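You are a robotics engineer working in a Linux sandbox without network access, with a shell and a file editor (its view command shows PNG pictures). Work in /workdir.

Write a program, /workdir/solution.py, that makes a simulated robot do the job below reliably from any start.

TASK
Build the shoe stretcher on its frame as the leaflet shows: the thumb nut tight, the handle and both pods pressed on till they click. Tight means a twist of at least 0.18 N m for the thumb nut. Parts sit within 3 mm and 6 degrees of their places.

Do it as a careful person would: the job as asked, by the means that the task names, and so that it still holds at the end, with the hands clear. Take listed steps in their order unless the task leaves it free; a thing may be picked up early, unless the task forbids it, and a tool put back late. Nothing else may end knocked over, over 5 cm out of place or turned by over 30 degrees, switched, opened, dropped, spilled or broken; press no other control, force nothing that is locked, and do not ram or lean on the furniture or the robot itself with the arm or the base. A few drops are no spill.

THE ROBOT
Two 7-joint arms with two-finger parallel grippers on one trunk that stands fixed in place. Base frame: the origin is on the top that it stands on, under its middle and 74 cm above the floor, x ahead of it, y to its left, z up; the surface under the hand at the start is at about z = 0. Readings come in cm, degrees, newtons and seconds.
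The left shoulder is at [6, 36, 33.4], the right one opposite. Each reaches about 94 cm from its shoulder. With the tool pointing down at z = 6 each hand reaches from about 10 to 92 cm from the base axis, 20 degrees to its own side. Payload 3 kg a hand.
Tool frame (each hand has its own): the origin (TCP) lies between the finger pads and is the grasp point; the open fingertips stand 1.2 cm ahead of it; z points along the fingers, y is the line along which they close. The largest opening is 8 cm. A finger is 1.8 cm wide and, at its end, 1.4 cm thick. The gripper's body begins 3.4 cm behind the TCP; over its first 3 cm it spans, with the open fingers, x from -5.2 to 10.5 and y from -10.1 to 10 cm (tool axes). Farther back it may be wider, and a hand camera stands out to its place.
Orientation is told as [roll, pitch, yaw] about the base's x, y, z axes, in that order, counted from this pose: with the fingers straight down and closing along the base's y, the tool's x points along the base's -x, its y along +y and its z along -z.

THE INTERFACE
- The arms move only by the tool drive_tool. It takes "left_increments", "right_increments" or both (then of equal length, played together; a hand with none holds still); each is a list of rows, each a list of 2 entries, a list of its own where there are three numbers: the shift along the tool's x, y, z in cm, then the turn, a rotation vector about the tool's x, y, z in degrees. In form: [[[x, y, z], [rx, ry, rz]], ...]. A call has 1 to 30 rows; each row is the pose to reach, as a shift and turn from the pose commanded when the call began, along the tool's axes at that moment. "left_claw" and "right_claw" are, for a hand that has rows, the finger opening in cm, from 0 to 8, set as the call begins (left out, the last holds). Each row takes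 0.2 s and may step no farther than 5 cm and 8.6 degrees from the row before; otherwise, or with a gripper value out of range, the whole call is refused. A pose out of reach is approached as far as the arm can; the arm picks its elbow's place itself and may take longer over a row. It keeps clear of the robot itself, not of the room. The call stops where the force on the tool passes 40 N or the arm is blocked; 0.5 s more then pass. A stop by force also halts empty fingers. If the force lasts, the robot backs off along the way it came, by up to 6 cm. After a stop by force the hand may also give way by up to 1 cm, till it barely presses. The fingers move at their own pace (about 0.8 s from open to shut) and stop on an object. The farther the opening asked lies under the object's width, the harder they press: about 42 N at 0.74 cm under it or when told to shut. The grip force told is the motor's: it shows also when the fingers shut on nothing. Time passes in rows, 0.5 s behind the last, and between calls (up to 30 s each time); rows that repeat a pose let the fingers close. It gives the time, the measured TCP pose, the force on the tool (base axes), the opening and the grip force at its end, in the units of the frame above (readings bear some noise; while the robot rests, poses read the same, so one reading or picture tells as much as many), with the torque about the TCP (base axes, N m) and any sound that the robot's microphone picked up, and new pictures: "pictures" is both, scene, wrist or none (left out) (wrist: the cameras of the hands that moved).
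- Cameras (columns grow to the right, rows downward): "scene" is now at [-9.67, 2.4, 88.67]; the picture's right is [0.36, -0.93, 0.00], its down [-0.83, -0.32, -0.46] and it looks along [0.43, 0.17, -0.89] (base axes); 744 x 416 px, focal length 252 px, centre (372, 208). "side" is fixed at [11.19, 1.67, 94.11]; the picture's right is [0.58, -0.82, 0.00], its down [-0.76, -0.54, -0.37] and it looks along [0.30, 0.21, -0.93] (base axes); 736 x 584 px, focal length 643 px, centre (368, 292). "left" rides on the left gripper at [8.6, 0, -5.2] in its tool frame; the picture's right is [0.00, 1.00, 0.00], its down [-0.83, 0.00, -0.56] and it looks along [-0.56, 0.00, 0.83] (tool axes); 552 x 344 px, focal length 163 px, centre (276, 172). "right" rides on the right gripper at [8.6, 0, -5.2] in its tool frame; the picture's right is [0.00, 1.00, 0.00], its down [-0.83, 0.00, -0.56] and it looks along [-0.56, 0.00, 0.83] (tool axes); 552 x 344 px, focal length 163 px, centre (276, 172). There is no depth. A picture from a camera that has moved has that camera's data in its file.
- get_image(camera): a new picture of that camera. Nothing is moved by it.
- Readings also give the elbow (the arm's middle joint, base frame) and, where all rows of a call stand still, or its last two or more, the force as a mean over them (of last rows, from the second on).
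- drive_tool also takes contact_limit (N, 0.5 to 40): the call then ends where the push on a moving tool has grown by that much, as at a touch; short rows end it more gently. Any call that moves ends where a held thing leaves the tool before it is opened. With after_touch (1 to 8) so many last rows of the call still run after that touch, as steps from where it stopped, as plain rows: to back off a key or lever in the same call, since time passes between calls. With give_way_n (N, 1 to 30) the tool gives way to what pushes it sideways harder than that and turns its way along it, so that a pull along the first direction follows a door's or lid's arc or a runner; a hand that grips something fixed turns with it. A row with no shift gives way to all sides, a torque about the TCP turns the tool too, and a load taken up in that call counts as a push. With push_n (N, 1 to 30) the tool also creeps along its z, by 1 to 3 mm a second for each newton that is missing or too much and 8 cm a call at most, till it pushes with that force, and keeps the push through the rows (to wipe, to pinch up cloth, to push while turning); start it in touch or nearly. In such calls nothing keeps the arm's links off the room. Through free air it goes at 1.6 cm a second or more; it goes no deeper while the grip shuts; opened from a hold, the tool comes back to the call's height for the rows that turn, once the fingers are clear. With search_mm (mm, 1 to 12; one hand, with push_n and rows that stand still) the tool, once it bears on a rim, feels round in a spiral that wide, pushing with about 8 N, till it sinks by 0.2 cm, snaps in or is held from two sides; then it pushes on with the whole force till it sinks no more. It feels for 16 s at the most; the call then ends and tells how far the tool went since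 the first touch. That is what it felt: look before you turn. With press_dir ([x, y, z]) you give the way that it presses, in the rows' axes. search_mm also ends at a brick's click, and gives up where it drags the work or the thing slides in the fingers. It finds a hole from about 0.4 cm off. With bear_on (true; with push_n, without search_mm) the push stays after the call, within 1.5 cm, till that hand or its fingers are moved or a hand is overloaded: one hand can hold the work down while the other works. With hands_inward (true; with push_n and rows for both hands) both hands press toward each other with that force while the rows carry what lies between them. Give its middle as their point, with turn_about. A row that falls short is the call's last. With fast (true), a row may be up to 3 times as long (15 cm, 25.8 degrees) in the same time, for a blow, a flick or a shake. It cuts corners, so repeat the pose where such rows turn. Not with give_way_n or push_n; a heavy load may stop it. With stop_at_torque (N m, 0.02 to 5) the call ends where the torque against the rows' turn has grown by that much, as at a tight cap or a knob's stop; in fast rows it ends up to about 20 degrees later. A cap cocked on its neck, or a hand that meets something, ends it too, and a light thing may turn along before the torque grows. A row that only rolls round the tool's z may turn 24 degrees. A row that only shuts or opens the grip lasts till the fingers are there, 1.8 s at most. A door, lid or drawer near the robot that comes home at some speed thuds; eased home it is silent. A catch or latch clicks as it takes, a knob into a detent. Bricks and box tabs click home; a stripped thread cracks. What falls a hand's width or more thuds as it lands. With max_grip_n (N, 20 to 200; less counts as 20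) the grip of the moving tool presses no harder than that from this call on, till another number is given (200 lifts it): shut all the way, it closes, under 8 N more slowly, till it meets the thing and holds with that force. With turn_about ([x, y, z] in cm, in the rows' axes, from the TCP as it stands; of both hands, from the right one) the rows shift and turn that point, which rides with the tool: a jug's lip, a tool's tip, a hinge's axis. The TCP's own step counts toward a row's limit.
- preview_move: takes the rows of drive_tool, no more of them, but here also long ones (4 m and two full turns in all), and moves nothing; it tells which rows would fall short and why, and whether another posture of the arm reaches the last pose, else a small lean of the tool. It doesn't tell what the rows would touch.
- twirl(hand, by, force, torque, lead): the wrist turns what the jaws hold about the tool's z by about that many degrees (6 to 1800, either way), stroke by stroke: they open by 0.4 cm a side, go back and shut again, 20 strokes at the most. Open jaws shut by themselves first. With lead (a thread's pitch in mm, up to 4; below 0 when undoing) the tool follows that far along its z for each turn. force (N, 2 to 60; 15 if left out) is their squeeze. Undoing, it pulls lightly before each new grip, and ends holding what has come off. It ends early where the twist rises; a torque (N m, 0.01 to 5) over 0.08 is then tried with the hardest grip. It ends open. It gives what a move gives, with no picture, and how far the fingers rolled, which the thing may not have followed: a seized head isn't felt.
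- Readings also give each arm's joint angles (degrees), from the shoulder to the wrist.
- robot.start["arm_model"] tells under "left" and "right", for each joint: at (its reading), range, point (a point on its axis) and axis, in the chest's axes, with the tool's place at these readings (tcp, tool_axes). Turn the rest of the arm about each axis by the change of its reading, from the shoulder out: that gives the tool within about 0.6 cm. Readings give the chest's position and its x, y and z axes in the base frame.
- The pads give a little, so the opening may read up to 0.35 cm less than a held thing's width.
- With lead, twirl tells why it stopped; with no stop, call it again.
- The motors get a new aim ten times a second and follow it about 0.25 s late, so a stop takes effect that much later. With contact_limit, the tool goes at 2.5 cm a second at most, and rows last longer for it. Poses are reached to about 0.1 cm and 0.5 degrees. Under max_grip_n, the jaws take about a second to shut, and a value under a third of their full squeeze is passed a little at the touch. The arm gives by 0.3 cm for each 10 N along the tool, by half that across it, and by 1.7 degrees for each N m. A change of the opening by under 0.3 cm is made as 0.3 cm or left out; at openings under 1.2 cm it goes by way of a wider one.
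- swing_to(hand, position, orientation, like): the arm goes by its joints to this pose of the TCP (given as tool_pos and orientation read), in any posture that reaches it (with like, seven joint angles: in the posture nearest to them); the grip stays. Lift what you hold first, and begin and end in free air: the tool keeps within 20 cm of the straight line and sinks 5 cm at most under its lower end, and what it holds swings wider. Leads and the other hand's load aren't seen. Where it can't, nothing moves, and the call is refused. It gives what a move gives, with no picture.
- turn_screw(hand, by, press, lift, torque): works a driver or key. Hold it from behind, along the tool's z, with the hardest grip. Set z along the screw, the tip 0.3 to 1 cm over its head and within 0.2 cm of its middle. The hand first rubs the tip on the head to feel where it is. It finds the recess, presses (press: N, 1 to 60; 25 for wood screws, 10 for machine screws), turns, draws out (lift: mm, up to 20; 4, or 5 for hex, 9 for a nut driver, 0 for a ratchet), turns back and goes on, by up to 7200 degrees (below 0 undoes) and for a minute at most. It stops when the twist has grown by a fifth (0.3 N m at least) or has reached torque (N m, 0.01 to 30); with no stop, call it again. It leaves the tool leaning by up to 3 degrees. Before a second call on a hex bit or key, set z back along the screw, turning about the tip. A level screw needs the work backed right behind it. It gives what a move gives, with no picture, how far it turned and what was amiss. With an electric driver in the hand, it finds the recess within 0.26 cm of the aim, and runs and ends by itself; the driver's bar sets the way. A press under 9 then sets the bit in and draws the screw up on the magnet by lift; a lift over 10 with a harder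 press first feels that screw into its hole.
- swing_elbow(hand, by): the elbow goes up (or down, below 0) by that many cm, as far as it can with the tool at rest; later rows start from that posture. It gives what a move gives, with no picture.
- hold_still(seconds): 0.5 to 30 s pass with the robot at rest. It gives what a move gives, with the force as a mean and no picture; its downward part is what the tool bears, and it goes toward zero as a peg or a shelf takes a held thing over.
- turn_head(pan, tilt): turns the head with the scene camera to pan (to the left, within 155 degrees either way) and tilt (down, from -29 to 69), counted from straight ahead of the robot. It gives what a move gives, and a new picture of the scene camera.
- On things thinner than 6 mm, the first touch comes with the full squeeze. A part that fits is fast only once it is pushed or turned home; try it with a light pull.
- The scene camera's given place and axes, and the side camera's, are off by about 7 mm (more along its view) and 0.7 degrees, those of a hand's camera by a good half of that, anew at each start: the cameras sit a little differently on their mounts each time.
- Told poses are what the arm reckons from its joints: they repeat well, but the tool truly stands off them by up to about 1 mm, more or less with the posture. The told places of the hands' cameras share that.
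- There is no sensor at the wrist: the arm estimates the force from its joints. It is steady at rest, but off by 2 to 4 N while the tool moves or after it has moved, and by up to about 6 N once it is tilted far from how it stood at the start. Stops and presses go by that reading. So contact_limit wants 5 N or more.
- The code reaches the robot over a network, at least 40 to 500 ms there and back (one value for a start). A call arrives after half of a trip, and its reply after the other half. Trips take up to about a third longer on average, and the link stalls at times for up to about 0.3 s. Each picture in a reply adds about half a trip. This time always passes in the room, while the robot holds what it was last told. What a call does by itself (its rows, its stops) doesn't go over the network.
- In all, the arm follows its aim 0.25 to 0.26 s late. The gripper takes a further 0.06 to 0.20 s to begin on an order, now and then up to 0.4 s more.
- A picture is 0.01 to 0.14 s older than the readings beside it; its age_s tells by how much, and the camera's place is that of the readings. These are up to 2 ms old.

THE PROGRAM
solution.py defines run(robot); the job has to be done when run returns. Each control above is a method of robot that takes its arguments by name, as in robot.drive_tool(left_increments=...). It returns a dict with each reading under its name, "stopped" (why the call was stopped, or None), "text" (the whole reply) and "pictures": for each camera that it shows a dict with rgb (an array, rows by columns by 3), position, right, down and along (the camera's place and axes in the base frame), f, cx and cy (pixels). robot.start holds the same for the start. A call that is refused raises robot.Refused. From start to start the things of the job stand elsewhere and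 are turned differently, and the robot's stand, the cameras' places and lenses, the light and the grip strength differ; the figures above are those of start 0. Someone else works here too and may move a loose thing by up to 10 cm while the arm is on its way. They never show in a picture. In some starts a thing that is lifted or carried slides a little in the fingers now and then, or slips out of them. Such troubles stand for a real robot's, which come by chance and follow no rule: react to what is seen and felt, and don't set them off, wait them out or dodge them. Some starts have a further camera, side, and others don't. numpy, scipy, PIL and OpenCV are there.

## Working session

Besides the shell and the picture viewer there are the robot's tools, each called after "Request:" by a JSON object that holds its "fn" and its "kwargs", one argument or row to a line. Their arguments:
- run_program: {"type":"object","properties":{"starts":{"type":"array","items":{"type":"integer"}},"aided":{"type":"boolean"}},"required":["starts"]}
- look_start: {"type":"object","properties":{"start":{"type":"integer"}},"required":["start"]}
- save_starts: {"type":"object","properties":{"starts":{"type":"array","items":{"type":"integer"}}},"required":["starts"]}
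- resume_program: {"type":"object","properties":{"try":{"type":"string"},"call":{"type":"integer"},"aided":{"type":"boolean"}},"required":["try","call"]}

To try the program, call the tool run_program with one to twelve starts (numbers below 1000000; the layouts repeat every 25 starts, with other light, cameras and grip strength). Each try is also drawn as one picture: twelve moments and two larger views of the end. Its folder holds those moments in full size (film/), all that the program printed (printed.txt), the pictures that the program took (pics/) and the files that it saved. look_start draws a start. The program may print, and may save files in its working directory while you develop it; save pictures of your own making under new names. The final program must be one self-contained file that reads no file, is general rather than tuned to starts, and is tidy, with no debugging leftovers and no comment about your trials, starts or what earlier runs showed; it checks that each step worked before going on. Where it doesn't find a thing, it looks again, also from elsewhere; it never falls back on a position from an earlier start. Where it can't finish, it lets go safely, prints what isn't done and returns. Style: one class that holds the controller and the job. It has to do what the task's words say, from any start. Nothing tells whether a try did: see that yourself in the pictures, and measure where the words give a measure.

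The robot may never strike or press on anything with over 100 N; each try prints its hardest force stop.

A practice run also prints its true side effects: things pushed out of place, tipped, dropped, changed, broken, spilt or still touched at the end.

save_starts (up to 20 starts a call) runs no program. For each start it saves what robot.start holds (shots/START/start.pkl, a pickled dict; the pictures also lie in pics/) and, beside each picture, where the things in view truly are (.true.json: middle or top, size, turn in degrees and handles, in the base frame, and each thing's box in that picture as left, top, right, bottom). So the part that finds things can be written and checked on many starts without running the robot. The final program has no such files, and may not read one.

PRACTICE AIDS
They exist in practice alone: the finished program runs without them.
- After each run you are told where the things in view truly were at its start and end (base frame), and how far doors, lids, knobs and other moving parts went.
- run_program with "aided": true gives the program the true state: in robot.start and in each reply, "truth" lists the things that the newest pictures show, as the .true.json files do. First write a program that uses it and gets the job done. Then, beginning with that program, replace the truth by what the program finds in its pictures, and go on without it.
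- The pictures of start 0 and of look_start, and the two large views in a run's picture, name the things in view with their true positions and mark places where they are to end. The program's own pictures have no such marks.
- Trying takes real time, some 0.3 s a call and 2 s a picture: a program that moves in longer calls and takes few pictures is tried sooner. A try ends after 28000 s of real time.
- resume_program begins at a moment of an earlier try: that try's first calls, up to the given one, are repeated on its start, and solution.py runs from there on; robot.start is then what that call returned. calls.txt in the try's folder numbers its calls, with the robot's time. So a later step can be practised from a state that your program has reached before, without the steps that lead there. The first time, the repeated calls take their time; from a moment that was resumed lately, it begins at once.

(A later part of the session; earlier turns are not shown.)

```bash
cd /workdir; cat src/e_parts.py src/g_see.py; cat dev/x_drop.py; cat dev/tail.py; cat dev/ms.sh dev/lg.sh
```

```text
# ---------------------------------------------------------------- how the parts are held and where they go

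def grips(point, width, slack, yaw=0, leans=(0,), rolls=(0,), cost=0, firm=True, proud=0):
    """Tool poses in a part's axes, with the camera on either side; a leaning tool keeps its lowest corner as high.

    Only a firm grip serves for mounting. With the part on its seat, the fingers may reach by proud into the assembly.
    """
    found = []
    for lean, roll, flip in product(leans, rolls, (np.eye(4), FLIP)):
        lift = 0.9 * np.sin(np.radians(abs(lean))) - 1.2 * (1 - np.cos(np.radians(lean)))
        tool = pose(np.add(point, (0, 0, lift)), yaw=yaw) @ pose(roll=roll) @ pose(pitch=lean) @ DOWN @ flip
        found.append(Record(tool=tool, holds=inv(tool), width=width, opening=min(width + slack, 8), firm=firm, proud=proud,
                            play=0.05 + 0.05 * width if firm else 0.7, cost=cost + abs(lean) / 12 + abs(roll) / 8))
    return found


def spins(step, ends=(0,)):
    return [pose(roll=roll, yaw=yaw) for roll in range(0, 360, step) for yaw in ends]


def part(seat, lead, gate, entry, press, grips, stances, alike=UPRIGHT, way=(0, 0, -1), drop=0, lax=0.9):
    """Seat and way are in the frame's axes; the rest is in the part's own.

    lead: the point that meets a pin or a hole first, at gate before the seat; it has to go in by entry.
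    press: the point to press on. drop: how far over its seat it is let go. lax: the angle that it may be off.
    """
    return Record(seat=seat, lead=np.array(lead, float), gate=gate, entry=entry, press=np.array(press, float), grips=grips,
                  stances=np.array(stances), alike=np.array(alike), way=np.array(way, float), drop=drop, lax=lax)


GATE_GAP = 0.35
RUN_UP = 0.6
LEANS = (0, -15, 15, -30, 30, -45, 45)
HALVES = ("left half", "right half")
CLICKING = ("handle", *SOCKETS)


def half_part(side):
    """Only deep grips hold a toe half. They leave no room for a finger at the seat, so it slides down the last of the way."""
    holds = []
    for x, y, z, width, cost in ((1.2, 1.95, 2, 3.55, 0), (2.8, 1.8, 1.7, 3.35, 1), (-3.6, 1.5, 2.3, 3, 0)):
        holds += grips((x, side * y, z), width, 2, leans=LEANS[:3], cost=cost, firm=x > 0, proud=0.1)
        holds += grips((x, side * y, z), width, 2, leans=LEANS[3:], cost=cost + 1, firm=False)
    return part(pose((6.36, side * 0.42, 1.4)), (-4.44, side * 1.18, 0), 4.9, 0.6, (-6.1, side * 1.3, 4.4), holds, UPRIGHT, drop=2.9)


def pod_part(name, side):
    holds = grips((-1.15, 0, 0.55), 1.5, 1.3, leans=(-12, -16), cost=-1, proud=0.5)
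    holds += grips((-0.3, 0, 0.58), 1.5, 1.1, leans=LEANS, firm=False)
    for yaw in range(15, 180, 15):
        holds += grips((-0.15, 0, 0.58), 2, 1.1, yaw, LEANS, cost=3, firm=False)
    seat = pose(np.add((6.36, side * 0.42, 1.67), SOCKETS[name]), pitch=90)
    return part(seat, (1.16, 0, 0), 0.9, 0.5, (-1.14, 0, 0), holds, [pose((0, 0, 0.8))], spins(10), lax=4)


NUT_ON_TABLE = pose((0, 0, 0.7), pitch=90)
NUT_GRIPS = (grips((0, 0, 1.5), 2.4, 1.2) + grips((0, 0, 1.4), 2.4, 1, leans=LEANS, cost=0.5, firm=False)
             + grips((0, 0, 1.85), 2.4, 1, leans=(0, -10, 10, -20, 20, -30, 30), cost=2, firm=False))
SPINDLE_GRIPS = (grips((0.6, 0, 0.62), 0.7, 1.8, proud=3) + grips((4.3, 0, 0.95), 1.5, 1.4, leans=LEANS, cost=1)
                 + grips((0.3, 0, 0.62), 0.7, 1.6, leans=LEANS, cost=1) + grips((-2.6, 0, 0.62), 0.7, 1.6, leans=LEANS, cost=5))
HEEL_GRIPS = (grips((1.2, 0, 3.2), 5.3, 2.2, leans=LEANS[:5]) + grips((1.2, 0, 4.2), 5.1, 2.2, leans=LEANS[:5], cost=1)
              + grips((0.3, 0, 4.2), 5.1, 2.2, 90, LEANS[:5], cost=1, firm=False))
YOKE_GRIPS = (grips((-1.2, 0, 0.8), 4.5, 1.5, leans=LEANS[:3], proud=0.3) + grips((0, 0, 0.85), 3.8, 0.9, 90, cost=1, proud=0.4)
              + grips((-1.2, 0, 0.45), 4.5, 1.2, leans=LEANS[:3], rolls=(-10, 10), firm=False)
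              + [grip for x, y, width, yaw in ((-1.2, 0, 4.5, 0), (0, 0, 3.8, 90), (-0.68, -0.33, 4.5, -33), (-0.68, 0.33, 4.5, 33))
                 for lean in LEANS[:5] for grip in grips((x, y, 1.11), width, 1.2, yaw, [lean], cost=4 + abs(3 * y), firm=not (lean or y))])
WHEEL_GRIPS = grips((0, 0, 0.5), 3.6, 1.6, leans=LEANS[:3])
HANDLE_GRIPS = (grips((-0.6, 0, 0.82), 2.3, 1.4, leans=LEANS) + grips((-1.85, 0, 0.3), 2.3, 1.4, leans=LEANS, cost=0.5)
                + grips((0, 0, 0.82), 4.6, 1.2, 90, LEANS, firm=False))

PARTS = {
    "left half": half_part(1),
    "right half": half_part(-1),
    "spindle": part(pose((-6.53, 0, 3.8)), (4.26, 0, 0), 1.8, 1.1, (1, 0, 0), SPINDLE_GRIPS,
                    [pose((0, 0, 2.65)), pose((0, 0, 0.75), pitch=-2.4)], spins(15), lax=0.6),
    "heel": part(pose((-7.33, 0, 1.4)), (0.05, 0, 0), 4.2, 0.6, (0.05, 0, 4.4), HEEL_GRIPS, UPRIGHT),
    "yoke": part(pose((3.06, 0, 5.95)), (0, 0, -0.15), 1.1, 0.55, (-0.6, 0, 0.15), YOKE_GRIPS,
                 [pose((0, 0, 1.75)), pose((0, 0, 0.15))], drop=0.2, lax=1.5),
    "nut": part(pose((4.12, 0, 6.8), pitch=90), (0.7, 0, 0), 0.8, 0.2, (-0.7, 0, 0),
                [Record(**{**vars(grip), "tool": inv(NUT_ON_TABLE) @ grip.tool, "holds": grip.holds @ NUT_ON_TABLE}) for grip in NUT_GRIPS],
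                [NUT_ON_TABLE], spins(15), lax=1.5),
    "wheel": part(pose((-12.38, 0, 3.8)), (0, 0, 0), 3.2, 0.7, (-0.7, 0, 1.3), WHEEL_GRIPS,
                  [pose((0, 0, 3.4)), pose((0, 0, 1.92))], spins(15, (0, 180)), (1, 0, 0), lax=1.5),
    "handle": part(pose((-15.8, 0, 3.8)), (2.33, 0, 0), 1.4, 0.7, (-2.31, 0, 0), HANDLE_GRIPS,
                   [pose((0, 0, 2.58)), pose((0, 0, 1.23))], spins(10), (1, 0, 0), lax=1.5),
    "white pod": pod_part("white pod", 1),
    "blue pod": pod_part("blue pod", -1),
}
ORDER = list(PARTS)
HOLDERS = {"spindle": ("rest", 0), "handle": ("rest", -13.75), "yoke": ("board", 0), "wheel": ("board", -6.4)}


def fallen(name, turns, *pinches):
    """How a part may lie after a fall (roll and pitch), and how to pinch it then (a point, an axis and the width there).

    A part that can't be set right in one go is first turned into the first of these poses.
    """
    poses = [pose(roll=roll, pitch=pitch) for roll, pitch in turns]
    return Record(poses=[raised(T, -carry(T, SHAPES[name].hull)[:, 2].min()) for T in poses], pinches=pinches)


FALLEN = {
    **{name: fallen(name, [(0, -90), (90 * side, 0), (-128 * side, 7)], ((1.5, 1.85 * side, 1.3), 1, 3.6),
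                    ((0.8, 1.7 * side, 1.65), 2, 3.3), ((2.8, 1.6 * side, 1.4), 2, 2.8)) for name, side in zip(HALVES, (1, -1))},
    "spindle": fallen("spindle", [], ((0.6, 0, 0), 1, 0.7)),
    "heel": fallen("heel", [(0, 90), (95, -4), (-95, -4), (180, 0)], ((1, 0, 2.2), 1, 5.3), ((0.2, 0, 2.2), 0, 5.3), ((0.5, 0, 2.2), 2, 4.4)),
    "yoke": fallen("yoke", [], ((-1.2, 0, 0), 1, 4.5), ((0, 0, 0), 0, 3.8)),
    "nut": fallen("nut", [(0, 0), (0, 46), (0, -90)], ((-0.2, 0, 0), 1, 2.4)),
    "wheel": fallen("wheel", [(0, 90)], ((0, 0, 0), 1, 3.7)),
    "handle": fallen("handle", [(0, 90)], ((0, 0, 0), 1, 2.3)),
    **{name: fallen(name, [(0, -48), (0, -80)], ((-0.3, 0, 0), 1, 1.5)) for name in SOCKETS},
}

# ---------------------------------------------------------------- telling where the parts are

FOUND = 1.7
STILL_THERE = 1.3
LOOKALIKE_TURNS = {"frame": (180,), "heel": (90, 180, 270), "yoke": range(60, 360, 60), "handle": (180,),
                   **{name: range(30, 360, 30) for name in SOCKETS}}
FACING_BONUS = {"nut": 0.32, **dict.fromkeys(CLICKING, 0.08)}


def covers_of(world, name, point):
    """The triangles of the other things near a point."""
    return np.concatenate([NOTHING] + [carry(T, SHAPES[other].triangles) for other, T in world.items() if other != name
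                                       and norm(carry(T, SHAPES[other].centre) - point) < SHAPES[other].radius + 14])


def best_views(views, point, count=4):
    ranked = sorted(views, key=lambda view: -worth(view, point))[:count]
    return [view for view in ranked if worth(view, point) > 0] or ranked[:1]


def merit(shape, T, views, covers):
    """How well the pictures show a thing at a pose: over FOUND where it is there, 3 at the very most."""
    return support(shape, T, views, covers) + np.sum(likeness(shape, T[None], views))


def stance_near(name, T):
    """The way of standing or lying that is like T, or None."""
    for stance, turned in product(PARTS[name].stances, T @ PARTS[name].alike):
        up = turned[:3, :3] @ stance[2, :3]
        if up[2] > np.cos(np.radians(11)) and abs(turned[2, 3] - stance[2, 3]) < 0.4:
            return at_height(levelled(turned, up, UP), stance[2, 3])
    return None


def filled(world, name, margin):
    """A function that tells which points lie under the table top, or inside or within a margin of the things but one."""
    heights = cv2.dilate(relief({other: T for other, T in world.items() if other != name}).heights, disc(margin))
    return lambda points: points[..., 2] < heights[cells(points)] - 0.3


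def sighting(name, candidates, views, world):
    """The best fit from candidate poses, and its merit. The winner is also tried turned round, as it may look alike.

    A usual stance is likelier than any other, and so is the way round that the part was seen before. A hub, bore or peg
    that faces the camera fits nearly as well when taken to face away, but not the other way round, so that is favoured.
    """
    shape, taken = SHAPES[name], filled(world, name, 0)

    def fitted(T):
        centre = carry(T, shape.centre)
        near, covers = best_views(views, centre), covers_of(world, name, centre)
        standing = stance_near(name, T) if name in PARTS else T
        spread = (1, 1, 0.5, 15, 15, 20) if standing is None else (1, 1, 0.03, 0.5, 0.5, 20)
        T = refine(shape, T if standing is None else standing, near, covers, spread, (0.5, 0.3, 0.2, 0.15))
        facing = np.mean([max(unit(view.camera[:3, 3] - centre) @ T[:3, 0], 0) for view in near])
        score = merit(shape, T, near, covers) - 0.1 * (standing is None) + FACING_BONUS.get(name, 0) * facing
        if name in world and T[:3, 0] @ world[name][:3, 0] < -0.2:
            score -= 0.1
        if name in PARTS and not engaged(name, {**world, name: T}):
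            score -= 2 * max(taken(carry(T, shape.hull)).mean() - 0.12, 0)
        return score, T

    best = max(map(fitted, candidates), key=lambda fit: fit[0])
    centre = carry(best[1], shape.centre)
    turns = [pose(centre, yaw=yaw) @ pose(-centre) @ best[1] for yaw in LOOKALIKE_TURNS.get(name, ())]
    if name == "nut":
        turns.append(best[1] @ pose((-0.44, 0, 0), yaw=180))
    return max([best, *map(fitted, turns)], key=lambda fit: fit[0])


def stance_groups(name, seen_before, loose):
    """The ways that a thing may stand, in groups that are each searched for. A loose search also looks on top of things."""
    if name not in PARTS:
        return [UPRIGHT]
    groups = [PARTS[name].stances]
    if seen_before or loose or SHAPES[name].radius < 2.2:
        groups += [[T] for T in FALLEN[name].poses]
    return [np.array([raised(T, z) for T in group for z in ((0, 0, 1.5, 3, 4.5) if loose else (0,))]) for group in groups]


def best_in(name, groups, views, area, world, loose, rng, hints=()):
    """The best fit of a thing in an area, and its merit."""
    taken = filled(world, name, 0.5)
    candidates = [T for group in groups for T in guesses(SHAPES[name], group, views, area, taken, loose, rng)]
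    return sighting(name, [*hints, *candidates], views, world)


def still_there(name, world, view, margin, rng):
    """The pose of a part in a close picture; None if it doesn't show where it was, or shows better by a margin elsewhere."""
    T, shape = world[name], SHAPES[name]
    centre = carry(T, shape.centre)
    score, seen = sighting(name, [T], [view], world)
    groups = [T[None]] + stance_groups(name, False, 0) * int(shape.radius < 2.2)
    rival, other = best_in(name, groups, [view], (centre - 7, centre + 7), world, 0, rng)
    if rival > score and norm(carry(other, shape.centre) - centre) < 0.6:
        score, seen = rival, other
    return seen if score > max(STILL_THERE, rival - margin) else None


def on_holder(name, world):
    stance = stance_near(name, world[name]) if name in HOLDERS and not engaged(name, world) else None
    return stance is not None and abs(stance[2, 3] - PARTS[name].stances[0][2, 3]) < 0.1


def holders_under(name, T):
    """The poses that a part's holder may have; the wheel and the handle would lie on it either way round."""
    turns = (0, 180) if name in ("wheel", "handle") else (0,)
    return [pose((*T[:2, 3], 0), yaw=heading(T) + turn) @ pose((-HOLDERS[name][1], 0, 0)) for turn in turns]


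def mates(name, world):
    """The other parts that lie on the holder of a part."""
    return [other for other in HOLDERS if name in HOLDERS and other != name and other in world
            and HOLDERS[other][0] == HOLDERS[name][0] and on_holder(other, world)]


def nearest_seat(name, T, frame):
    """The seat of a part; a round part keeps the spin that it has at T."""
    seats = frame @ PARTS[name].seat @ PARTS[name].alike
    seat = min(seats, key=lambda seat: apart(seat, T)[1])
    return seat if len(seats) == 1 else shifted(levelled(T, T[:3, 0], seat[:3, 0]), seat[:3, 3] - T[:3, 3])


def way_of(name, world):
    return world["frame"][:3, :3] @ PARTS[name].way


def lag(name, T, seat, way):
    """How far the leading point of a part at T still is from its seat."""
    return (carry(seat, PARTS[name].lead) - carry(T, PARTS[name].lead)) @ way


def engaged(name, world):
    """Whether a part is on its pins or in its hole, however far."""
    item, T, way = PARTS[name], world[name], way_of(name, world)
    seat = nearest_seat(name, T, world["frame"])
    miss = carry(seat, item.lead) - carry(T, item.lead)
    return -0.5 < miss @ way < item.gate and norm(np.cross(miss, way)) < 0.4 and apart(T, seat)[1] < 15


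def assembly_seen(world, mounted, view):
    """The pose of the frame in one picture, told by the frame and all that is mounted on it, if enough of them shows."""
    things = [(SHAPES[name], world[name], covers_of(world, name, carry(world[name], SHAPES[name].centre)))
              for name in ("frame", *mounted)]
    found = joined([match(shape, T, view, covers, 0.25) for shape, T, covers in things])
    trust = np.clip((found.length * found.sure).sum() / 120, 0.1, 1)
    return correction(things, [view], trust * np.repeat([0.1, 0.2], 3), (0.25, 0.15, 0.15), view.tool) @ world["frame"]


def best_fit(name, starts, view, world, spread, pivot):
    """The support and the pose of the best fit of a part to one picture. The first of the starts is the likeliest."""
    shape, covers = SHAPES[name], covers_of(world, name, starts[0][:3, 3])
    fits = [refine(shape, start, [view], covers, spread, (0.4, 0.3, 0.2, 0.15, 0.15), pivot) for start in starts]
    scores = [support(shape, fit, [view], covers) - 0.08 * bool(k) for k, fit in enumerate(fits)]
    return max(scores), fits[np.argmax(scores)]


def held_seen(name, T, world, view):
    """The support and the pose of a held part that may have slid or tipped since it was at T. A rod's slide doesn't show."""
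    slides = (0,) if name == "spindle" else (0, 0.4, -0.4, 0.8)
    changes = [pose((0, 0, slide)) for slide in slides]
    changes += [pose(pitch=7 * side) for side in (-1, 1) if SHAPES[name].radius > 2.2]
    changes += [pose((0.3 * side, 0, 0)) for side in (-1, 1) if name in HALVES]
    starts = [view.tool @ change @ inv(view.tool) @ T for change in changes]
    return best_fit(name, starts, view, world, (0.08, 0.05, 0.02 + max(slides) / 4, 1.5, 4, 1.5), view.tool)


def seated_seen(name, seat, world, view):
    """The support and the pose of a part that should be on its seat, or on the way there."""
    way = way_of(name, world)
    starts = [shifted(seat, -way * gap) for gap in np.arange(0, PARTS[name].gate + 0.2, 0.45)]
    lead = pose(carry(seat, PARTS[name].lead))
    return best_fit(name, starts, view, world, np.r_[0.05 + 0.25 * np.abs(way), 1.5, 1.5, 1.5], lead)

class _Clumsy(Fitter):
    def insert(s, name, move):
        if name in s.victims:
            s.victims.remove(name)
            end = int(np.argmin([apart(T, move.put)[0] + apart(T, move.put)[1] / 10 for T in move.path]))
            path = move.path[:max(end - 1, 2)]
            k = int(s.luck.integers(1, len(path)))
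            s.drive(path[:k])
            s.held = None
            s.drive(path[k:k + 2], s.opening + 1.2)
            s.world[name] = s.tool @ move.grip.holds
            s.lost.add(name)
            raise RuntimeError(f"DROPPED {name}")
        Fitter.insert(s, name, move)
def _main(robot):
    me = _Clumsy(robot)
    me.luck = np.random.default_rng(int(robot.start["pictures"]["left"]["rgb"].sum()))
    me.victims = list(me.luck.choice(ORDER, 4, replace=False))
    me.run()


# ======================= development tail (never in the final file)
import pickle as _pk, time as _tm, traceback as _tb, builtins as _bi
np.set_printoptions(precision=2, suppress=True, linewidth=220)
_TN = {'left toe half':'left half','right toe half':'right half','heel block':'heel','cone spindle':'spindle','knurled wheel':'wheel','yoke plate':'yoke','thumb nut':'nut','stretcher handle':'handle','white bunion pod':'white pod','blue bunion pod':'blue pod','stretcher frame':'frame','spindle rest':'rest','fittings board':'board'}
_D = Record(n=0, clock=0, truth={}, f=None, looks=[], me=None, texts=[])
def _log(*a):
    if _D.f is None: _D.f = open('log.txt', 'w')
    _bi.print('%3d %5.0f' % (_D.n, _D.clock), *a, file=_D.f, flush=True)
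def print(*a):
    _log('!!', *a)
    if a[0].startswith(('Stopped', 'Not done', 'The shoe')) or 'DROP' in a[0] or 'slipped' in a[0]: _bi.print(_D.n, a[0].replace('Trying again: ', ''))
def _ori(T): return ','.join('%d' % round(x) for x in Rotation.from_matrix((T @ DOWN)[:3, :3]).as_euler('xyz', degrees=True))
def _tr(name):
    t = _D.truth.get(name)
    return '' if not t else 'TRUE@%d %s' % (t[0], ' '.join(str(v) for k, v in t[1].items() if k in ('centre', 'yaw', 'tilt')))
class _Robot:
    def __init__(s, r): s.r = r; s.start = r.start; s.Refused = r.Refused
    def __getattr__(s, k):
        def f(**kw):
            _D.n += 1
            try: l = getattr(s.r, k)(**kw)
            except s.Refused as e: _log(k, 'REFUSED', str(e)[:200]); raise
            T = l.get('truth') or []
            for t in (T['things'] if isinstance(T, dict) else T):
                if t['name'] in _TN: _D.truth[_TN[t['name']]] = (_D.n, t)
            if 'left_tool_pos' in l:
                _D.clock = l['clock']
                extra = {a: str(v)[:150] for a, v in l.items() if not (a.startswith(('left_', 'right_', 'chest', 'head', 'stopped in')) or a in ('text', 'pictures', 'truth', 'clock', 'stopped', 'stops so far') or 'joints allow' in a)}
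                h = kw.get('hand') or ('right' if 'right_increments' in kw else 'left')
                o = {a: (len(v) if 'incr' in a else np.round(v, 1).tolist() if not isinstance(v, str) else v) for a, v in kw.items() if a not in ('hand', 'position', 'orientation', 'like')}
                _log('  .', h[0].upper(), k[:5], ' '.join('%s=%s' % (a.replace(h + '_', '')[:4], v) for a, v in o.items()), '>', l[h + '_tool_pos'], l[h + '_orientation'], 'F', l[h + '_ft_force'], 'o', l[h + '_opening'], 'q', ' '.join('%d' % x for x in l[h + '_joint angles']), 'STOP ' + l['stopped'][:90] if l['stopped'] else '', extra or '')
                _D.texts.append((_D.n, l['text']))
            return l
        return f
def _wrap(name, after):
    own = hasattr(Fitter, name)
    old = getattr(Fitter, name) if own else globals()[name]
    def new(*a, **k):
        t = _tm.process_time(); r = old(*a, **k); after(r, _tm.process_time() - t, *a, **k); return r
    setattr(Fitter, name, new) if own else globals().__setitem__(name, new)
def _mv(r, t, chain, name, *a): _log('PLAN', name, r and '%s c%.1f take %s %s put %s %s w%.1f n%d' % (r.arm.hand + ' ' + r.kind, r.cost, r.take[:3, 3], _ori(r.take), r.put[:3, 3], _ori(r.put), r.grip.opening, len(r.path)), '%.1fs' % t)
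_wrap('next_move', _mv); _wrap('early_move', _mv)
_wrap('sighting', lambda r, t, name, c, v, w: _log('SEE', name, '%.2f' % r[0], carry(r[1], SHAPES[name].centre), 'hd %.0f up %s' % (heading(r[1]), r[1][2, :3]), len(v), _tr(name)))
_wrap('look', lambda r, t, me: _D.looks.append(dict(n=_D.n, tool=r.tool, opening=me.opening, mount=me.arm.mount, hand=me.arm.hand, world=dict(me.world), held=me.held and dict(vars(me.held)), truth={k: v[1] for k, v in _D.truth.items() if v[0] == _D.n})))
def _meas(r, t, me):
    T, seat = r; n = me.held.name; way = way_of(n, me.world); L = PARTS[n].lead; miss = carry(seat, L) - carry(T, L)
    fr = carry(seat, L) - carry(nearest_seat(n, T, me.world['frame']), L)
    _log('MEAS', n, 's%.2f' % me.held.support, 'slid', step_of(me.held.pose @ me.held.grip.tool).round(2), 'miss', miss, step_of(seat @ inv(T))[3:].round(1), 'fr', fr, 'c', carry(T, SHAPES[n].centre), _tr(n))
_wrap('measure', _meas)
_wrap('seated_seen', lambda r, t, name, seat, w, v: _log('SEAT', name, 's%.2f' % r[0], 'off', carry(r[1], PARTS[name].lead) - carry(seat, PARTS[name].lead), step_of(r[1] @ inv(seat))[3:].round(1), _tr(name)))
_run = run
def run(robot):
    try: (_main if '_main' in globals() else _run)(_Robot(robot))
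    except Exception: _log(_tb.format_exc()); _bi.print(_tb.format_exc()[-120:])
    finally:
        _log('END cpu %.0f' % _tm.process_time()); _pk.dump(_D.looks, open('looks.pkl', 'wb')); _pk.dump(_D.texts, open('texts.pkl', 'wb'))
#!/bin/bash
# ms.sh run from to [width]: measurements and contacts only
/workdir/dev/lg.sh $1 $2 $3 300 | sed -e 's/ q [-0-9 ]*//; s/STOP r \([0-9]*\) ([a-z ]*):/STOP\1/; s/the force on the tool changed by as much as was asked.*//; s/TRUE@[0-9]*/T/; s/\[ /[/g; s/ \]/]/g; s/\b0\././g' | awk '/MEAS|SEAT|SEE|PLAN|cont|push|heard|twirl|STOP|claw=.0? |!!/' | cut -c1-${4:-165}
#!/bin/bash
# lg.sh run from to : log lines in a call range
awk -v a=$2 -v b=$3 '$1>=a && $1<=b' /workdir/runs/$1/log.txt | grep -v "get_i" | sed -e 's/ drive incr=/ /; s/stopped in row/r/; s/the commanded pose is now.*//; s/, /,/g; s/  */ /g' | cut -c1-${4:-215}
```

```bash
cd /workdir; for r in runs/033_*; do echo == $r; grep -h '!!' $r/log.txt | cut -c1-160; done
```

```text
== runs/033_start200
141   274 !! Trying again: DROPPED spindle.
254   646 !! Trying again: DROPPED wheel.
294   709 !! Trying again: DROPPED handle.
321   769 !! The white pod does not lie where it seemed to.
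375   894 !! Trying again: DROPPED blue pod.
387   924 !! The blue pod does not lie where it seemed to.
389   955 !! The blue pod does not lie where it seemed to.
460  1109 !! The shoe stretcher is built.
== runs/033_start201
 60   166 !! Trying again: DROPPED left half.
122   266 !! Trying again: DROPPED spindle.
259   669 !! Trying again: DROPPED wheel.
365   890 !! Trying again: DROPPED blue pod.
377   917 !! The blue pod does not lie where it seemed to.
384   941 !! The blue pod does not lie where it seemed to.
409   991 !! The shoe stretcher is built.
== runs/033_start202
 66   147 !! Trying again: DROPPED right half.
131   261 !! Trying again: the heel slipped out of the fingers.
160   320 !! Trying again: the heel was not found.
301   630 !! Trying again: the nut slipped out of the fingers.
383   946 !! Trying again: DROPPED handle.
414  1025 !! The white pod does not lie where it seemed to.
479  1186 !! Trying again: DROPPED blue pod.
486  1202 !! The blue pod does not lie where it seemed to.
512  1262 !! The blue pod does not lie where it seemed to.
535  1306 !! The shoe stretcher is built.
== runs/033_start204
 91   194 !! Trying again: DROPPED spindle.
259   648 !! Trying again: DROPPED wheel.
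307   723 !! Trying again: DROPPED handle.
316   741 !! The handle does not lie where it seemed to.
411  1029 !! The blue pod does not lie where it seemed to.
447  1112 !! Trying again: DROPPED blue pod.
500  1214 !! The shoe stretcher is built.
== runs/033_start205
 60   153 !! Trying again: DROPPED left half.
129   286 !! Trying again: the left half slipped out of the fingers.
147   327 !! Trying again: the left half slipped out of the fingers.
253   531 !! Trying again: DROPPED right half.
425  1035 !! Trying again: no way to a pose was found.
536  1356 !! Stopped: the right half could not be mounted.
537  1359 !! Not done: right half, spindle, heel, yoke, nut, wheel, handle, white pod, blue pod.
== runs/033_start208
 65   154 !! Trying again: DROPPED left half.
196   348 !! Trying again: DROPPED nut.
236   577 !! Trying again: DROPPED wheel.
293   669 !! Trying again: DROPPED handle.
474   932 !! The shoe stretcher is built.
== runs/033_start210
 37   110 !! The white pod does not lie where it seemed to.
138   314 !! Trying again: DROPPED spindle.
236   479 !! Trying again: DROPPED nut.
278   760 !! Trying again: DROPPED wheel.
295   799 !! Trying again: the wheel did not come between the fingers.
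378   960 !! Trying again: DROPPED handle.
400  1008 !! The handle does not lie where it seemed to.
518  1224 !! The shoe stretcher is built.
== runs/033_start211
125   243 !! Trying again: the spindle would not go on.
160   304 !! Trying again: DROPPED heel.
200   382 !! Trying again: DROPPED yoke.
337   814 !! Trying again: DROPPED white pod.
420   996 !! Trying again: DROPPED blue pod.
436  1031 !! The blue pod does not lie where it seemed to.
463  1091 !! The shoe stretcher is built.
```

```bash
cd /workdir; dev/lg.sh 033_start205 55 540 150 | grep -E "PLAN|SEE|!!" | sed -e 's/TRUE@[0-9]*/T/' | awk '{k=$1; if ($3=="SEE") {last[k]=$0} else {if (prev!="") print prev; prev=""; print $0}; if ($3=="SEE") prev=$0}' | cut -c1-170
```

```text
 60 153 !! Trying again: DROPPED left half.
 65 159 SEE left half 2.25 [46.73 -2.85 1.19] hd -91 up [-0.07 -0.8 -0.6 ] 2 T [46.7,-2.8,1.2] -91.0 127
 65 159 PLAN left half right right c17.9 take [46.24 -5.7 2.06] 0,-20,92 put [23.7 -8.6 9.76] 0,75,90 w6.6 n25 3.5s
 87 201 SEE left half 2.20 [23.49 -4.56 1.84] hd 93 up [0. 1. 0.01] 2 T [23.5,-4.6,1.9] 93.0 90
 87 201 PLAN left half left right c13.6 take [22.9 -3.78 1.64] 0,-20,-87 put [24.05 -9.63 7.79] 0,70,-30 w4.7 n31 4.0s
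116 259 SEE left half 2.27 [24.57 -9.41 7. ] hd 7 up [ 1. -0. -0.] 2 T [24.5,-9.4,7.0] -61.0 90
116 259 PLAN left half right mount c2.3 take [24.61 -9.44 8.21] 0,75,60 put [38.87 2.13 6.5 ] 0,-15,90 w5.5 n28 2.0s
123 278 SEE left half 2.22 [24.58 -9.35 6.95] hd 56 up [ 1. -0. -0.] 1 T [24.5,-9.4,7.0] -61.0 90
129 286 !! Trying again: the left half slipped out of the fingers.
134 294 SEE left half 2.25 [ 28.41 -12.51 1.21] hd 27 up [-0.07 -0.8 -0.59] 2 T [28.4,-12.5,1.2] 27.0 127
134 294 PLAN left half left right c16.2 take [ 31.16 -11.62 1.72] 0,30,30 put [25.34 -9.36 9.79] 0,-65,120 w6.6 n57 3.5s
140 313 SEE left half 2.45 [ 28.5 -12.56 1.13] hd 27 up [-0.07 -0.8 -0.6 ] 1 T [28.4,-12.5,1.2] 27.0 127
147 327 !! Trying again: the left half slipped out of the fingers.
152 332 SEE left half 2.30 [29.72 -8.05 1.22] hd -71 up [-0.07 -0.8 -0.6 ] 2 T [29.7,-8.0,1.2] -71.0 127
152 332 PLAN left half right right c16.1 take [ 30.2 -10.91 1.74] 0,30,-68 put [23.96 -8.59 9.79] 0,-65,-120 w6.6 n62 3.5s
180 390 SEE left half 2.21 [26.95 -4.52 1.88] hd 59 up [-0.01 1. -0. ] 2 T [27.0,-4.6,1.9] 59.0 90
180 390 PLAN left half right right c14.3 take [26.88 -3.54 2.38] 0,-10,-121 put [24.27 -9.96 7.78] 0,80,-60 w4.7 n62 4.3s
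204 447 SEE left half 2.14 [24.16 -9.14 6.99] hd -119 up [ 1. -0. 0.] 2 T [24.1,-9.2,7.0] -89.0 90
204 447 PLAN left half left mount c2.4 take [24.18 -9.19 8.2 ] 0,75,31 put [38.87 2.13 6.5 ] 0,-15,90 w5.5 n62 0.4s
211 466 SEE left half 1.62 [ 19.51 -11.13 6.7 ] hd 170 up [ 1. -0.04 0.02] 1 T [24.1,-9.2,7.0] -89.0 90
231 497 PLAN right half left stage c4.3 take [17.73 4.42 2.32] 0,0,-119 put [22.39 1.66 2.3 ] 0,0,-120 w5.0 n16 1.0s
234 504 SEE right half 2.12 [15.63 1.42 2.19] hd -119 up [-0. 0. 1.] 1 T [15.6,1.5,2.2] -119.0 0
245 519 PLAN right half left mount c0.3 take [19.6 -2.27 2. ] 0,0,-120 put [34.2 2.15 6.3 ] 0,0,-90 w5.5 n19 0.2s
247 521 SEE right half 2.25 [20.26 -1.29 2.19] hd -120 up [-0.01 0. 1. ] 1 T [20.3,-1.2,2.2] -120.0 0
253 531 !! Trying again: DROPPED right half.
258 537 SEE right half 2.18 [30.21 2.45 1.2 ] hd -114 up [-0.16 0.72 -0.67] 2 T [30.1,2.5,1.1] -114.0 133
258 537 PLAN right half right shove c28.1 take [32.85 0.93 4.08] 0,15,150 put [18.99 8.93 4.08] 0,15,150 w5.0 n15 25.9s
276 601 SEE right half 2.08 [16.56 9.48 1.06] hd -111 up [-0.14 0.74 -0.66] 2 T [16.6,9.4,1.1] -111.0 131
276 601 PLAN right half right shove c22.7 take [12.39 10.59 1.65] 0,0,165 put [15.29 9.82 1.65] 0,0,165 w5.0 n13 37.1s
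288 652 SEE right half 2.29 [17.96 8.88 1.17] hd -118 up [-0.07 0.8 -0.6 ] 2 T [18.0,8.9,1.2] -118.0 127
288 652 PLAN right half right right c16.2 take [17.85 7.98 1.6 ] 0,-20,59 put [20.83 -1.35 7.79] 0,75,60 w7.1 n25 11.1s
306 692 SEE right half 2.17 [24.56 5.65 2.19] hd 60 up [ 0.06 -1. 0. ] 2 T [24.7,5.6,2.1] 60.0 90
306 692 PLAN right half right right c14.4 take [25.45 6.09 2.39] 0,-10,-120 put [21.05 -1.35 7.81] 0,76,-60 w4.7 n62 2.6s
328 744 SEE right half 2.23 [20.53 -1.55 7.01] hd -112 up [ 1. 0. -0.] 2 T [20.5,-1.5,7.0] -22.0 90
328 744 PLAN right half left shove c12.4 take [20.53 -4.62 9.16] 0,15,-90 put [20.53 -1.62 9.16] 0,15,-90 w2.0 n11 30.7s
348 814 SEE right half 2.19 [16.96 6.04 1.93] hd 108 up [-0.01 -1. -0. ] 2 T [16.9,6.1,1.9] 108.0 90
348 814 PLAN right half right right c14.6 take [16.85 8.96 1.61] 0,20,108 put [20.79 -0.59 9.79] 0,-70,120 w4.2 n25 9.3s
374 872 SEE right half 2.20 [20.29 -1.32 6.95] hd -145 up [ 1. 0. -0.] 2 T [20.3,-1.3,7.0] -22.0 90
374 872 PLAN right half left shove c12.5 take [19.56 -4.04 9.09] 0,15,-105 put [20.33 -1.14 9.09] 0,15,-105 w2.0 n11 34.3s
394 940 SEE right half 2.05 [15.75 5.8 1.87] hd 122 up [-0. -1. -0.01] 2 T [15.7,5.9,1.9] 122.0 90
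394 940 PLAN right half right right c14.2 take [14.93 8.6 1.57] 0,20,122 put [20.79 -0.59 9.79] 0,-70,120 w4.2 n25 7.4s
421 998 SEE right half 2.21 [20.21 -1.26 6.95] hd -175 up [ 1. -0. -0.] 2 T [20.2,-1.3,7.0] -22.0 90
421 998 PLAN right half right shove c13.2 take [19.03 3.15 9.19] 0,30,105 put [19.8 0.25 9.19] 0,30,105 w1.8 n11 36.2s
425 1035 !! Trying again: no way to a pose was found.
425 1035 PLAN right half left shove c13.3 take [19.48 -3.98 9.19] 0,-30,75 put [20.26 -1.08 9.19] 0,-30,75 w2.0 n10 43.0s
446 1109 SEE right half 2.29 [15.59 5.9 1.93] hd 122 up [-0. -1. 0.] 2 T [15.5,6.0,1.9] 122.0 90
446 1109 PLAN right half right right c14.7 take [14.76 8.71 1.62] 0,20,122 put [20.79 -0.59 9.79] 0,-70,120 w4.2 n24 7.0s
473 1165 SEE right half 2.21 [20.25 -1.34 7. ] hd -113 up [ 1. 0. -0.] 2 T [20.3,-1.3,7.0] -23.0 90
473 1165 PLAN right half left shove c13.2 take [19.52 -4.06 9.15] 0,15,-105 put [20.3 -1.16 9.15] 0,15,-105 w2.0 n10 32.9s
493 1230 SEE right half 2.07 [15.99 6.23 1.9 ] hd 119 up [-0.01 -1. -0. ] 2 T [16.0,6.3,1.9] 119.0 90
493 1230 PLAN right half right right c12.5 take [16.09 7.21 1.7 ] 0,-20,-61 put [20.35 -0.67 7.79] 0,70,-30 w4.7 n69 4.8s
523 1298 SEE right half 2.24 [20.24 -1.27 6.98] hd -55 up [ 1. 0. -0.] 2 T [20.2,-1.3,7.0] -1.0 90
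523 1298 PLAN right half left shove c14.1 take [20.24 -4.08 9.22] 0,-30,90 put [20.24 -1.08 9.22] 0,-30,90 w1.9 n10 29.9s
531 1346 SEE right half 2.17 [20.22 -1.17 6.98] hd 89 up [ 1. -0.01 0.01] 1 T [20.2,-1.3,7.0] -1.0 90
536 1356 !! Stopped: the right half could not be mounted.
537 1359 !! Not done: right half,spindle,heel,yoke,nut,wheel,handle,white pod,blue pod.
```

```bash
cd /workdir; dev/lg.sh 033_start205 122 148 200 | grep -v SEE | sed -e 's/ q [-0-9 ]*//'; dev/lg.sh 033_start205 211 229 200 | grep -v SEE | sed -e 's/ q [-0-9 ]*//'
```

```text
122 278 . R 1 claw=5.6 > [26.84,-5.72,9.28] [1.2,75.1,61.2] F [-0.2,-1.6,0.2] o 5.61
124 279 . R 1 > [26.11,-6.82,9.04] [-0.3,74.8,59.8] F [-0.3,-0.7,1.5] o 5.61
125 282 . R 13 cont=10 > [24.57,-9.37,8.19] [0.1,75.5,60.3] F [0.1,-1.3,0.2] o 5.61
126 284 . R 1 claw=0.0 > [24.57,-9.33,8.12] [0.1,75.6,60.2] F [0.0,-0.7,2.3] o 3.48
128 285 . R 1 > [24.59,-9.39,9.27] [0.0,75.5,60.2] F [-0.4,-1.2,1.9] o 2.27
129 286 . R 17 > [24.76,-9.25,9.26] [-0.6,74.1,59.5] F [-0.4,-0.8,1.6] o 0.0STOP r 1 (right hand): the held thing left the tool; 
129 286 !! Trying again: the left half slipped out of the fingers.
130 287 . R 1 > [24.71,-9.24,13.16] [-0.7,74.0,59.5] F [-0.1,-1.0,1.4] o 0.0
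131 291 . R 14 claw=8.0 > [23.9,-10.98,19.0] [-0.1,0.0,59.4] F [0.0,-0.6,-0.3] o 8.01
133 294 . R 9 claw=8.0 > [22.78,-9.28,19.07] [-0.3,0.2,-0.4] F [0.4,-0.2,-0.4] o 8.01
134 294 PLAN left half left right c16.2 take [ 31.16 -11.62 1.72] 0,30,30 put [25.34 -9.36 9.79] 0,-65,120 w6.6 n57 3.5s
135 301 . R 7 > [32.09,-3.84,25.08] [0.0,0.1,-0.4] F [-0.5,-1.9,0.7] o 8.01
136 303 . R swing > [45.16,-26.38,32.72] [0.8,-1.7,0.6] F [0.2,-0.1,0.2] o 8.01
137 305 . R swing > [40.43,-53.56,36.25] [0.2,-0.9,-0.9] F [0.4,0.0,0.5] o 8.01
138 310 . L 20 claw=6.6 > [30.97,14.43,16.21] [0.6,20.7,20.9] F [-0.3,1.1,0.0] o 6.6
139 313 . L 10 claw=6.6 > [33.21,-10.58,5.78] [-0.6,29.8,29.9] F [-0.5,-0.9,1.0] o 6.6
141 314 . L 1 > [32.51,-10.86,4.28] [-0.4,30.2,30.0] F [0.0,0.4,0.4] o 6.6
142 318 . L 13 cont=10 > [31.24,-11.67,1.62] [-0.4,30.2,30.0] F [0.3,1.6,0.7] o 6.6
143 319 . L 1 claw=0.0 > [31.24,-11.67,1.61] [-0.5,30.2,30.0] F [-0.1,2.0,0.9] o 2.62
145 321 . L 1 > [31.23,-11.71,2.9] [-0.5,30.1,30.0] F [-1.9,-0.4,-1.8] o 2.62
146 325 . L 20 > [28.73,-10.64,7.39] [1.5,-11.7,-88.1] F [1.1,-0.9,-1.8] o 2.62
147 327 . L 20 > [28.29,-10.47,8.44] [2.0,-17.4,-106.1] F [-1.7,-0.3,-0.4] o 0.0STOP r 3 (left hand): the held thing left the tool; 
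147 327 !! Trying again: the left half slipped out of the fingers.
148 328 . L 1 > [28.27,-10.44,10.67] [2.1,-17.3,-106.1] F [-0.9,-0.7,-1.6] o 0.0
212 467 . L 1 > [26.63,-7.77,8.87] [-0.6,75.0,30.2] F [-0.4,0.9,-0.9] o 5.61{'hardest press of base,trunk or arm so far': '42 N'}
213 471 . L 13 cont=10 > [24.13,-9.19,8.07] [-0.3,75.0,29.9] F [-0.5,1.1,-1.2] o 5.61{'hardest press of base,trunk or arm so far': '42 N'}
214 472 . L 1 claw=0.0 > [24.13,-9.28,8.09] [-0.6,74.9,29.3] F [0.2,1.1,-0.2] o 3.48{'hardest press of base,trunk or arm so far': '42 N'}
216 473 . L 1 > [24.04,-9.25,9.08] [-0.5,74.9,29.4] F [-1.2,1.9,-2.7] o 3.48{'hardest press of base,trunk or arm so far': '42 N'}
217 478 . L 20 > [30.2,-4.62,8.97] [-0.3,38.4,-92.7] F [-0.3,-0.5,-0.5] o 3.48{'hardest press of base,trunk or arm so far': '42 N'}
218 483 . L 20 > [36.17,0.01,9.23] [0.2,1.6,145.5] F [-1.0,1.1,-1.2] o 3.48{'hardest press of base,trunk or arm so far': '42 N'}
219 485 . L 10 > [38.91,2.07,9.48] [0.0,-14.9,89.4] F [-0.4,1.2,-0.4] o 3.48{'hardest press of base,trunk or arm so far': '42 N'}
220 485 MEAS left half s0.88 slid [-0.01 -0.12 0.05 -1.32 -0.11 -1.17] miss [ 0.01 0.07 -5.86] [-0. -1. -1.] fr [ 0.03 0.02 -0. ] c [38.96 3.3 9.45] TRUE@220 [38.9,3.3,9.4] -89.0 1
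221 487 . L 2 > [38.78,2.17,8.86] [-1.2,-15.0,88.7] F [-0.5,0.3,-1.3] o 3.48{'hardest press of base,trunk or arm so far': '42 N'}
222 487 MEAS left half s0.86 slid [-0.01 -0.13 0.03 -1.34 -0.33 -1.11] miss [-0.02 -0.06 -5.27] [-0.3 0.1 0.1] fr [ 0.02 0.01 -0. ] c [38.86 3.39 8.85] TRUE@222 [38.8,3.3,8.8] -90.0 0
223 490 . L 8 cont=7 > [38.79,2.17,7.86] [-1.2,-15.0,88.7] F [-0.5,0.8,0.1] o 3.45{'hardest press of base,trunk or arm so far': '42 N'}
224 490 MEAS left half s0.88 slid [-0.01 -0.12 0.05 -1.45 -0.24 -1.26] miss [ 0.01 -0.06 -4.26] [-0.2 0. -0.1] fr [ 0.05 0. -0.02] c [38.87 3.39 7.83] TRUE@224 [38.8,3.3,7.8] -90.0 0
225 493 . L 8 cont=9 > [38.79,2.2,6.53] [-1.2,-15.0,88.7] F [0.4,-0.2,-0.4] o 3.45{'hardest press of base,trunk or arm so far': '42 N'}
226 493 MEAS left half s0.88 slid [ 0.02 -0.12 0.04 -1.76 -0.15 -1.34] miss [ 0.03 -0.02 -2.89] [-0.2 -0.2 -0.3] fr [0.04 0.04 0.02] c [38.86 3.4 6.5 ] TRUE@226 [38.8,3.3,6.5] -90.0 0
227 494 . L 1 claw=4.0 > [38.78,2.2,6.49] [-1.2,-15.0,88.7] F [0.2,-0.4,0.7] o 3.96{'hardest press of base,trunk or arm so far': '42 N'}
228 494 SEAT left half s0.80 off [-0.01 0.04 -0.04] [-0.2 0.7 0.2] TRUE@228 [38.9,3.4,3.6] -90.0 0
229 494 SEAT left half s0.81 off [-0.01 0.04 0.03] [-0.2 0.6 0.2] TRUE@229 [38.9,3.4,3.6] -90.0 0
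```

```bash
cd /workdir; grep -h "STOP" runs/033_start210/log.txt | grep -v "as much as was asked" | sed -e 's/ q [-0-9 ]*//' | cut -c1-260 | head; cat dev/t_drop1.py
```

```text
267   741   . L twirl by=720 forc=20 torq=0.3 lead=1.0 > [36.47, 5.6, 7.8] [-0.1, 0.1, -49.6] F [0.5, 0.8, 0.9] o 3.77STOP the twist at the wrist rose to the torque asked for {'fingers rolled': '554.0', 'strokes': '8'}
431  1059   . L drive incr=15 push=18 pres=[1.0, 0.0, -0.0] sear=3 > [36.47, 25.96, 4.64] [0.1, -0.8, 90.1] F [-1.6, 1.9, 1.2] o 2.32STOP stopped in row 15 (left hand): it sank and bears again, or is held from two sides; the com {'the left tool went since the 
438  1076   . L drive incr=13 cont=10 > [34.35, 31.45, 1.55] [0.0, 35.0, 85.5] F [0.9, 1.0, 2.0] o 3.02STOP stopped in row 13 (left hand): the force on the tool passed its limit at 40 N (the reading 
"""One drop case in detail: t_drop1.py layout name index"""
exec(open('/workdir/dev/t_drop.py').read().rsplit("\nif __name__",1)[0])
def case(k,name,i): return [c for c in cases(k,np.random.default_rng(k),2) if c[1]==name][i]
def top(W,n,size=330):
    g=terrain(W,[n]); im=cv2.applyColorMap(np.uint8(np.clip(g.heights*35+40*(g.heights>0),0,255)),cv2.COLORMAP_BONE)
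    im[cells(carry(W[n],SHAPES[n].cloud))]=(0,0,255)
    i,j=cells(W['frame'][:3,3]); return cv2.resize(im[max(i-130,0):i+100,j-120:j+150][::-1,::-1],None,fx=1.6,fy=1.6,interpolation=cv2.INTER_NEAREST)
def show(m): return m and '%s %s c%.1f take %s %s put %s %s o%.1f'%(m.arm.hand,m.kind,m.cost,m.take[:3,3],ori(m.take),m.put[:3,3],ori(m.put),m.grip.opening)
```

```bash
cd /workdir; grep -l "hardest press" runs/*/log.txt; for f in $(grep -l "hardest press" runs/03*/log.txt); do echo $f; grep -m1 -B4 "hardest press" $f | cut -c1-250; done; dev/lg.sh 033_start210 432 442 220 | grep -v SEE | sed -e 's/ q [-0-9 ]*//'
```

```text
runs/033_start205/log.txt
runs/033_start205/log.txt
189   418   . R drive incr=20 > [24.85, -8.79, 9.0] [6.1, 63.5, -0.6] F [0.1, -0.5, -1.9] o 3.5 q 72 28 -36 135 48 89 1  
190   420   . R drive incr=10 > [24.43, -10.04, 9.97] [19.0, 79.6, -42.9] F [0.1, -1.6, -4.6] o 3.5 q 59 26 -37 157 87 95 -2  
191   420 MEAS left half s0.79 slid [-0.17 -0.05  0.14  2.09  0.39  3.67] miss [15.82 17.61 -3.14] [ 81.4 -47.1  46.4] fr [-0.04  0.08  0.02] c [24.57 -9.26  8.97] TRUE@191 [24.6, -9.3, 9.0] 52.0 91
192   422   . R drive incr=1 > [24.24, -10.07, 8.98] [22.7, 79.5, -39.2] F [1.0, -0.7, -3.4] o 3.5 q 58 28 -36 156 88 96 -4  
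193   424   . R drive incr=7 cont=8 > [24.01, -9.78, 9.29] [20.7, 79.1, -41.0] F [0.3, -2.0, -3.5] o 3.5 q 59 27 -36 157 88 95 -3 STOP stopped in row 7 (right hand): the arm was blocked (hand on something outside); the comman {'the right wrist leant 
432 1059 MEAS handle s0.89 slid [ 0.06 0.01 -0.06 0.03 0.65 -0.72] miss [-0.04 0.27 -0.12] [-0.1 0. -0.8] fr [-0.07 0.03 -0.05] c [36.47 25.3 3.88] TRUE@432 [36.5,25.3,3.8] 180.0 90
433 1062 . L 1 claw=3.0 > [36.48,25.96,4.64] [0.1,-0.8,90.1] F [-0.7,0.7,0.5] o 3.02
434 1063 . L 4 > [36.47,25.95,9.19] [0.1,-0.7,90.0] F [0.7,0.4,-0.1] o 3.02
434 1063 PLAN white pod left stage c11.3 take [34.31 31.33 1.53] 0,35,87 put [45.91 37. 1.57] 0,15,90 w3.1 n20 4.6s
435 1070 . L 6 claw=3.1 > [34.44,33.84,5.13] [0.0,35.0,87.2] F [0.6,0.2,0.9] o 3.02
437 1073 . L 1 > [34.5,33.1,4.01] [0.0,34.9,86.0] F [1.0,1.0,1.3] o 3.02
438 1076 . L 13 cont=10 > [34.35,31.45,1.55] [0.0,35.0,85.5] F [0.9,1.0,2.0] o 3.02STOP r 13 (left hand): the force on the tool passed its limit at 40 N (the reading 
439 1078 . L 1 claw=0.0 > [34.36,31.45,1.55] [0.0,35.0,85.5] F [1.1,0.7,1.8] o 2.17
441 1079 . L 1 > [34.32,31.38,2.43] [0.0,35.0,85.5] F [1.3,0.5,-1.2] o 2.17
442 1081 . L 6 > [45.98,37.08,3.59] [0.6,15.2,88.6] F [-0.6,0.5,0.8] o 2.17
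```

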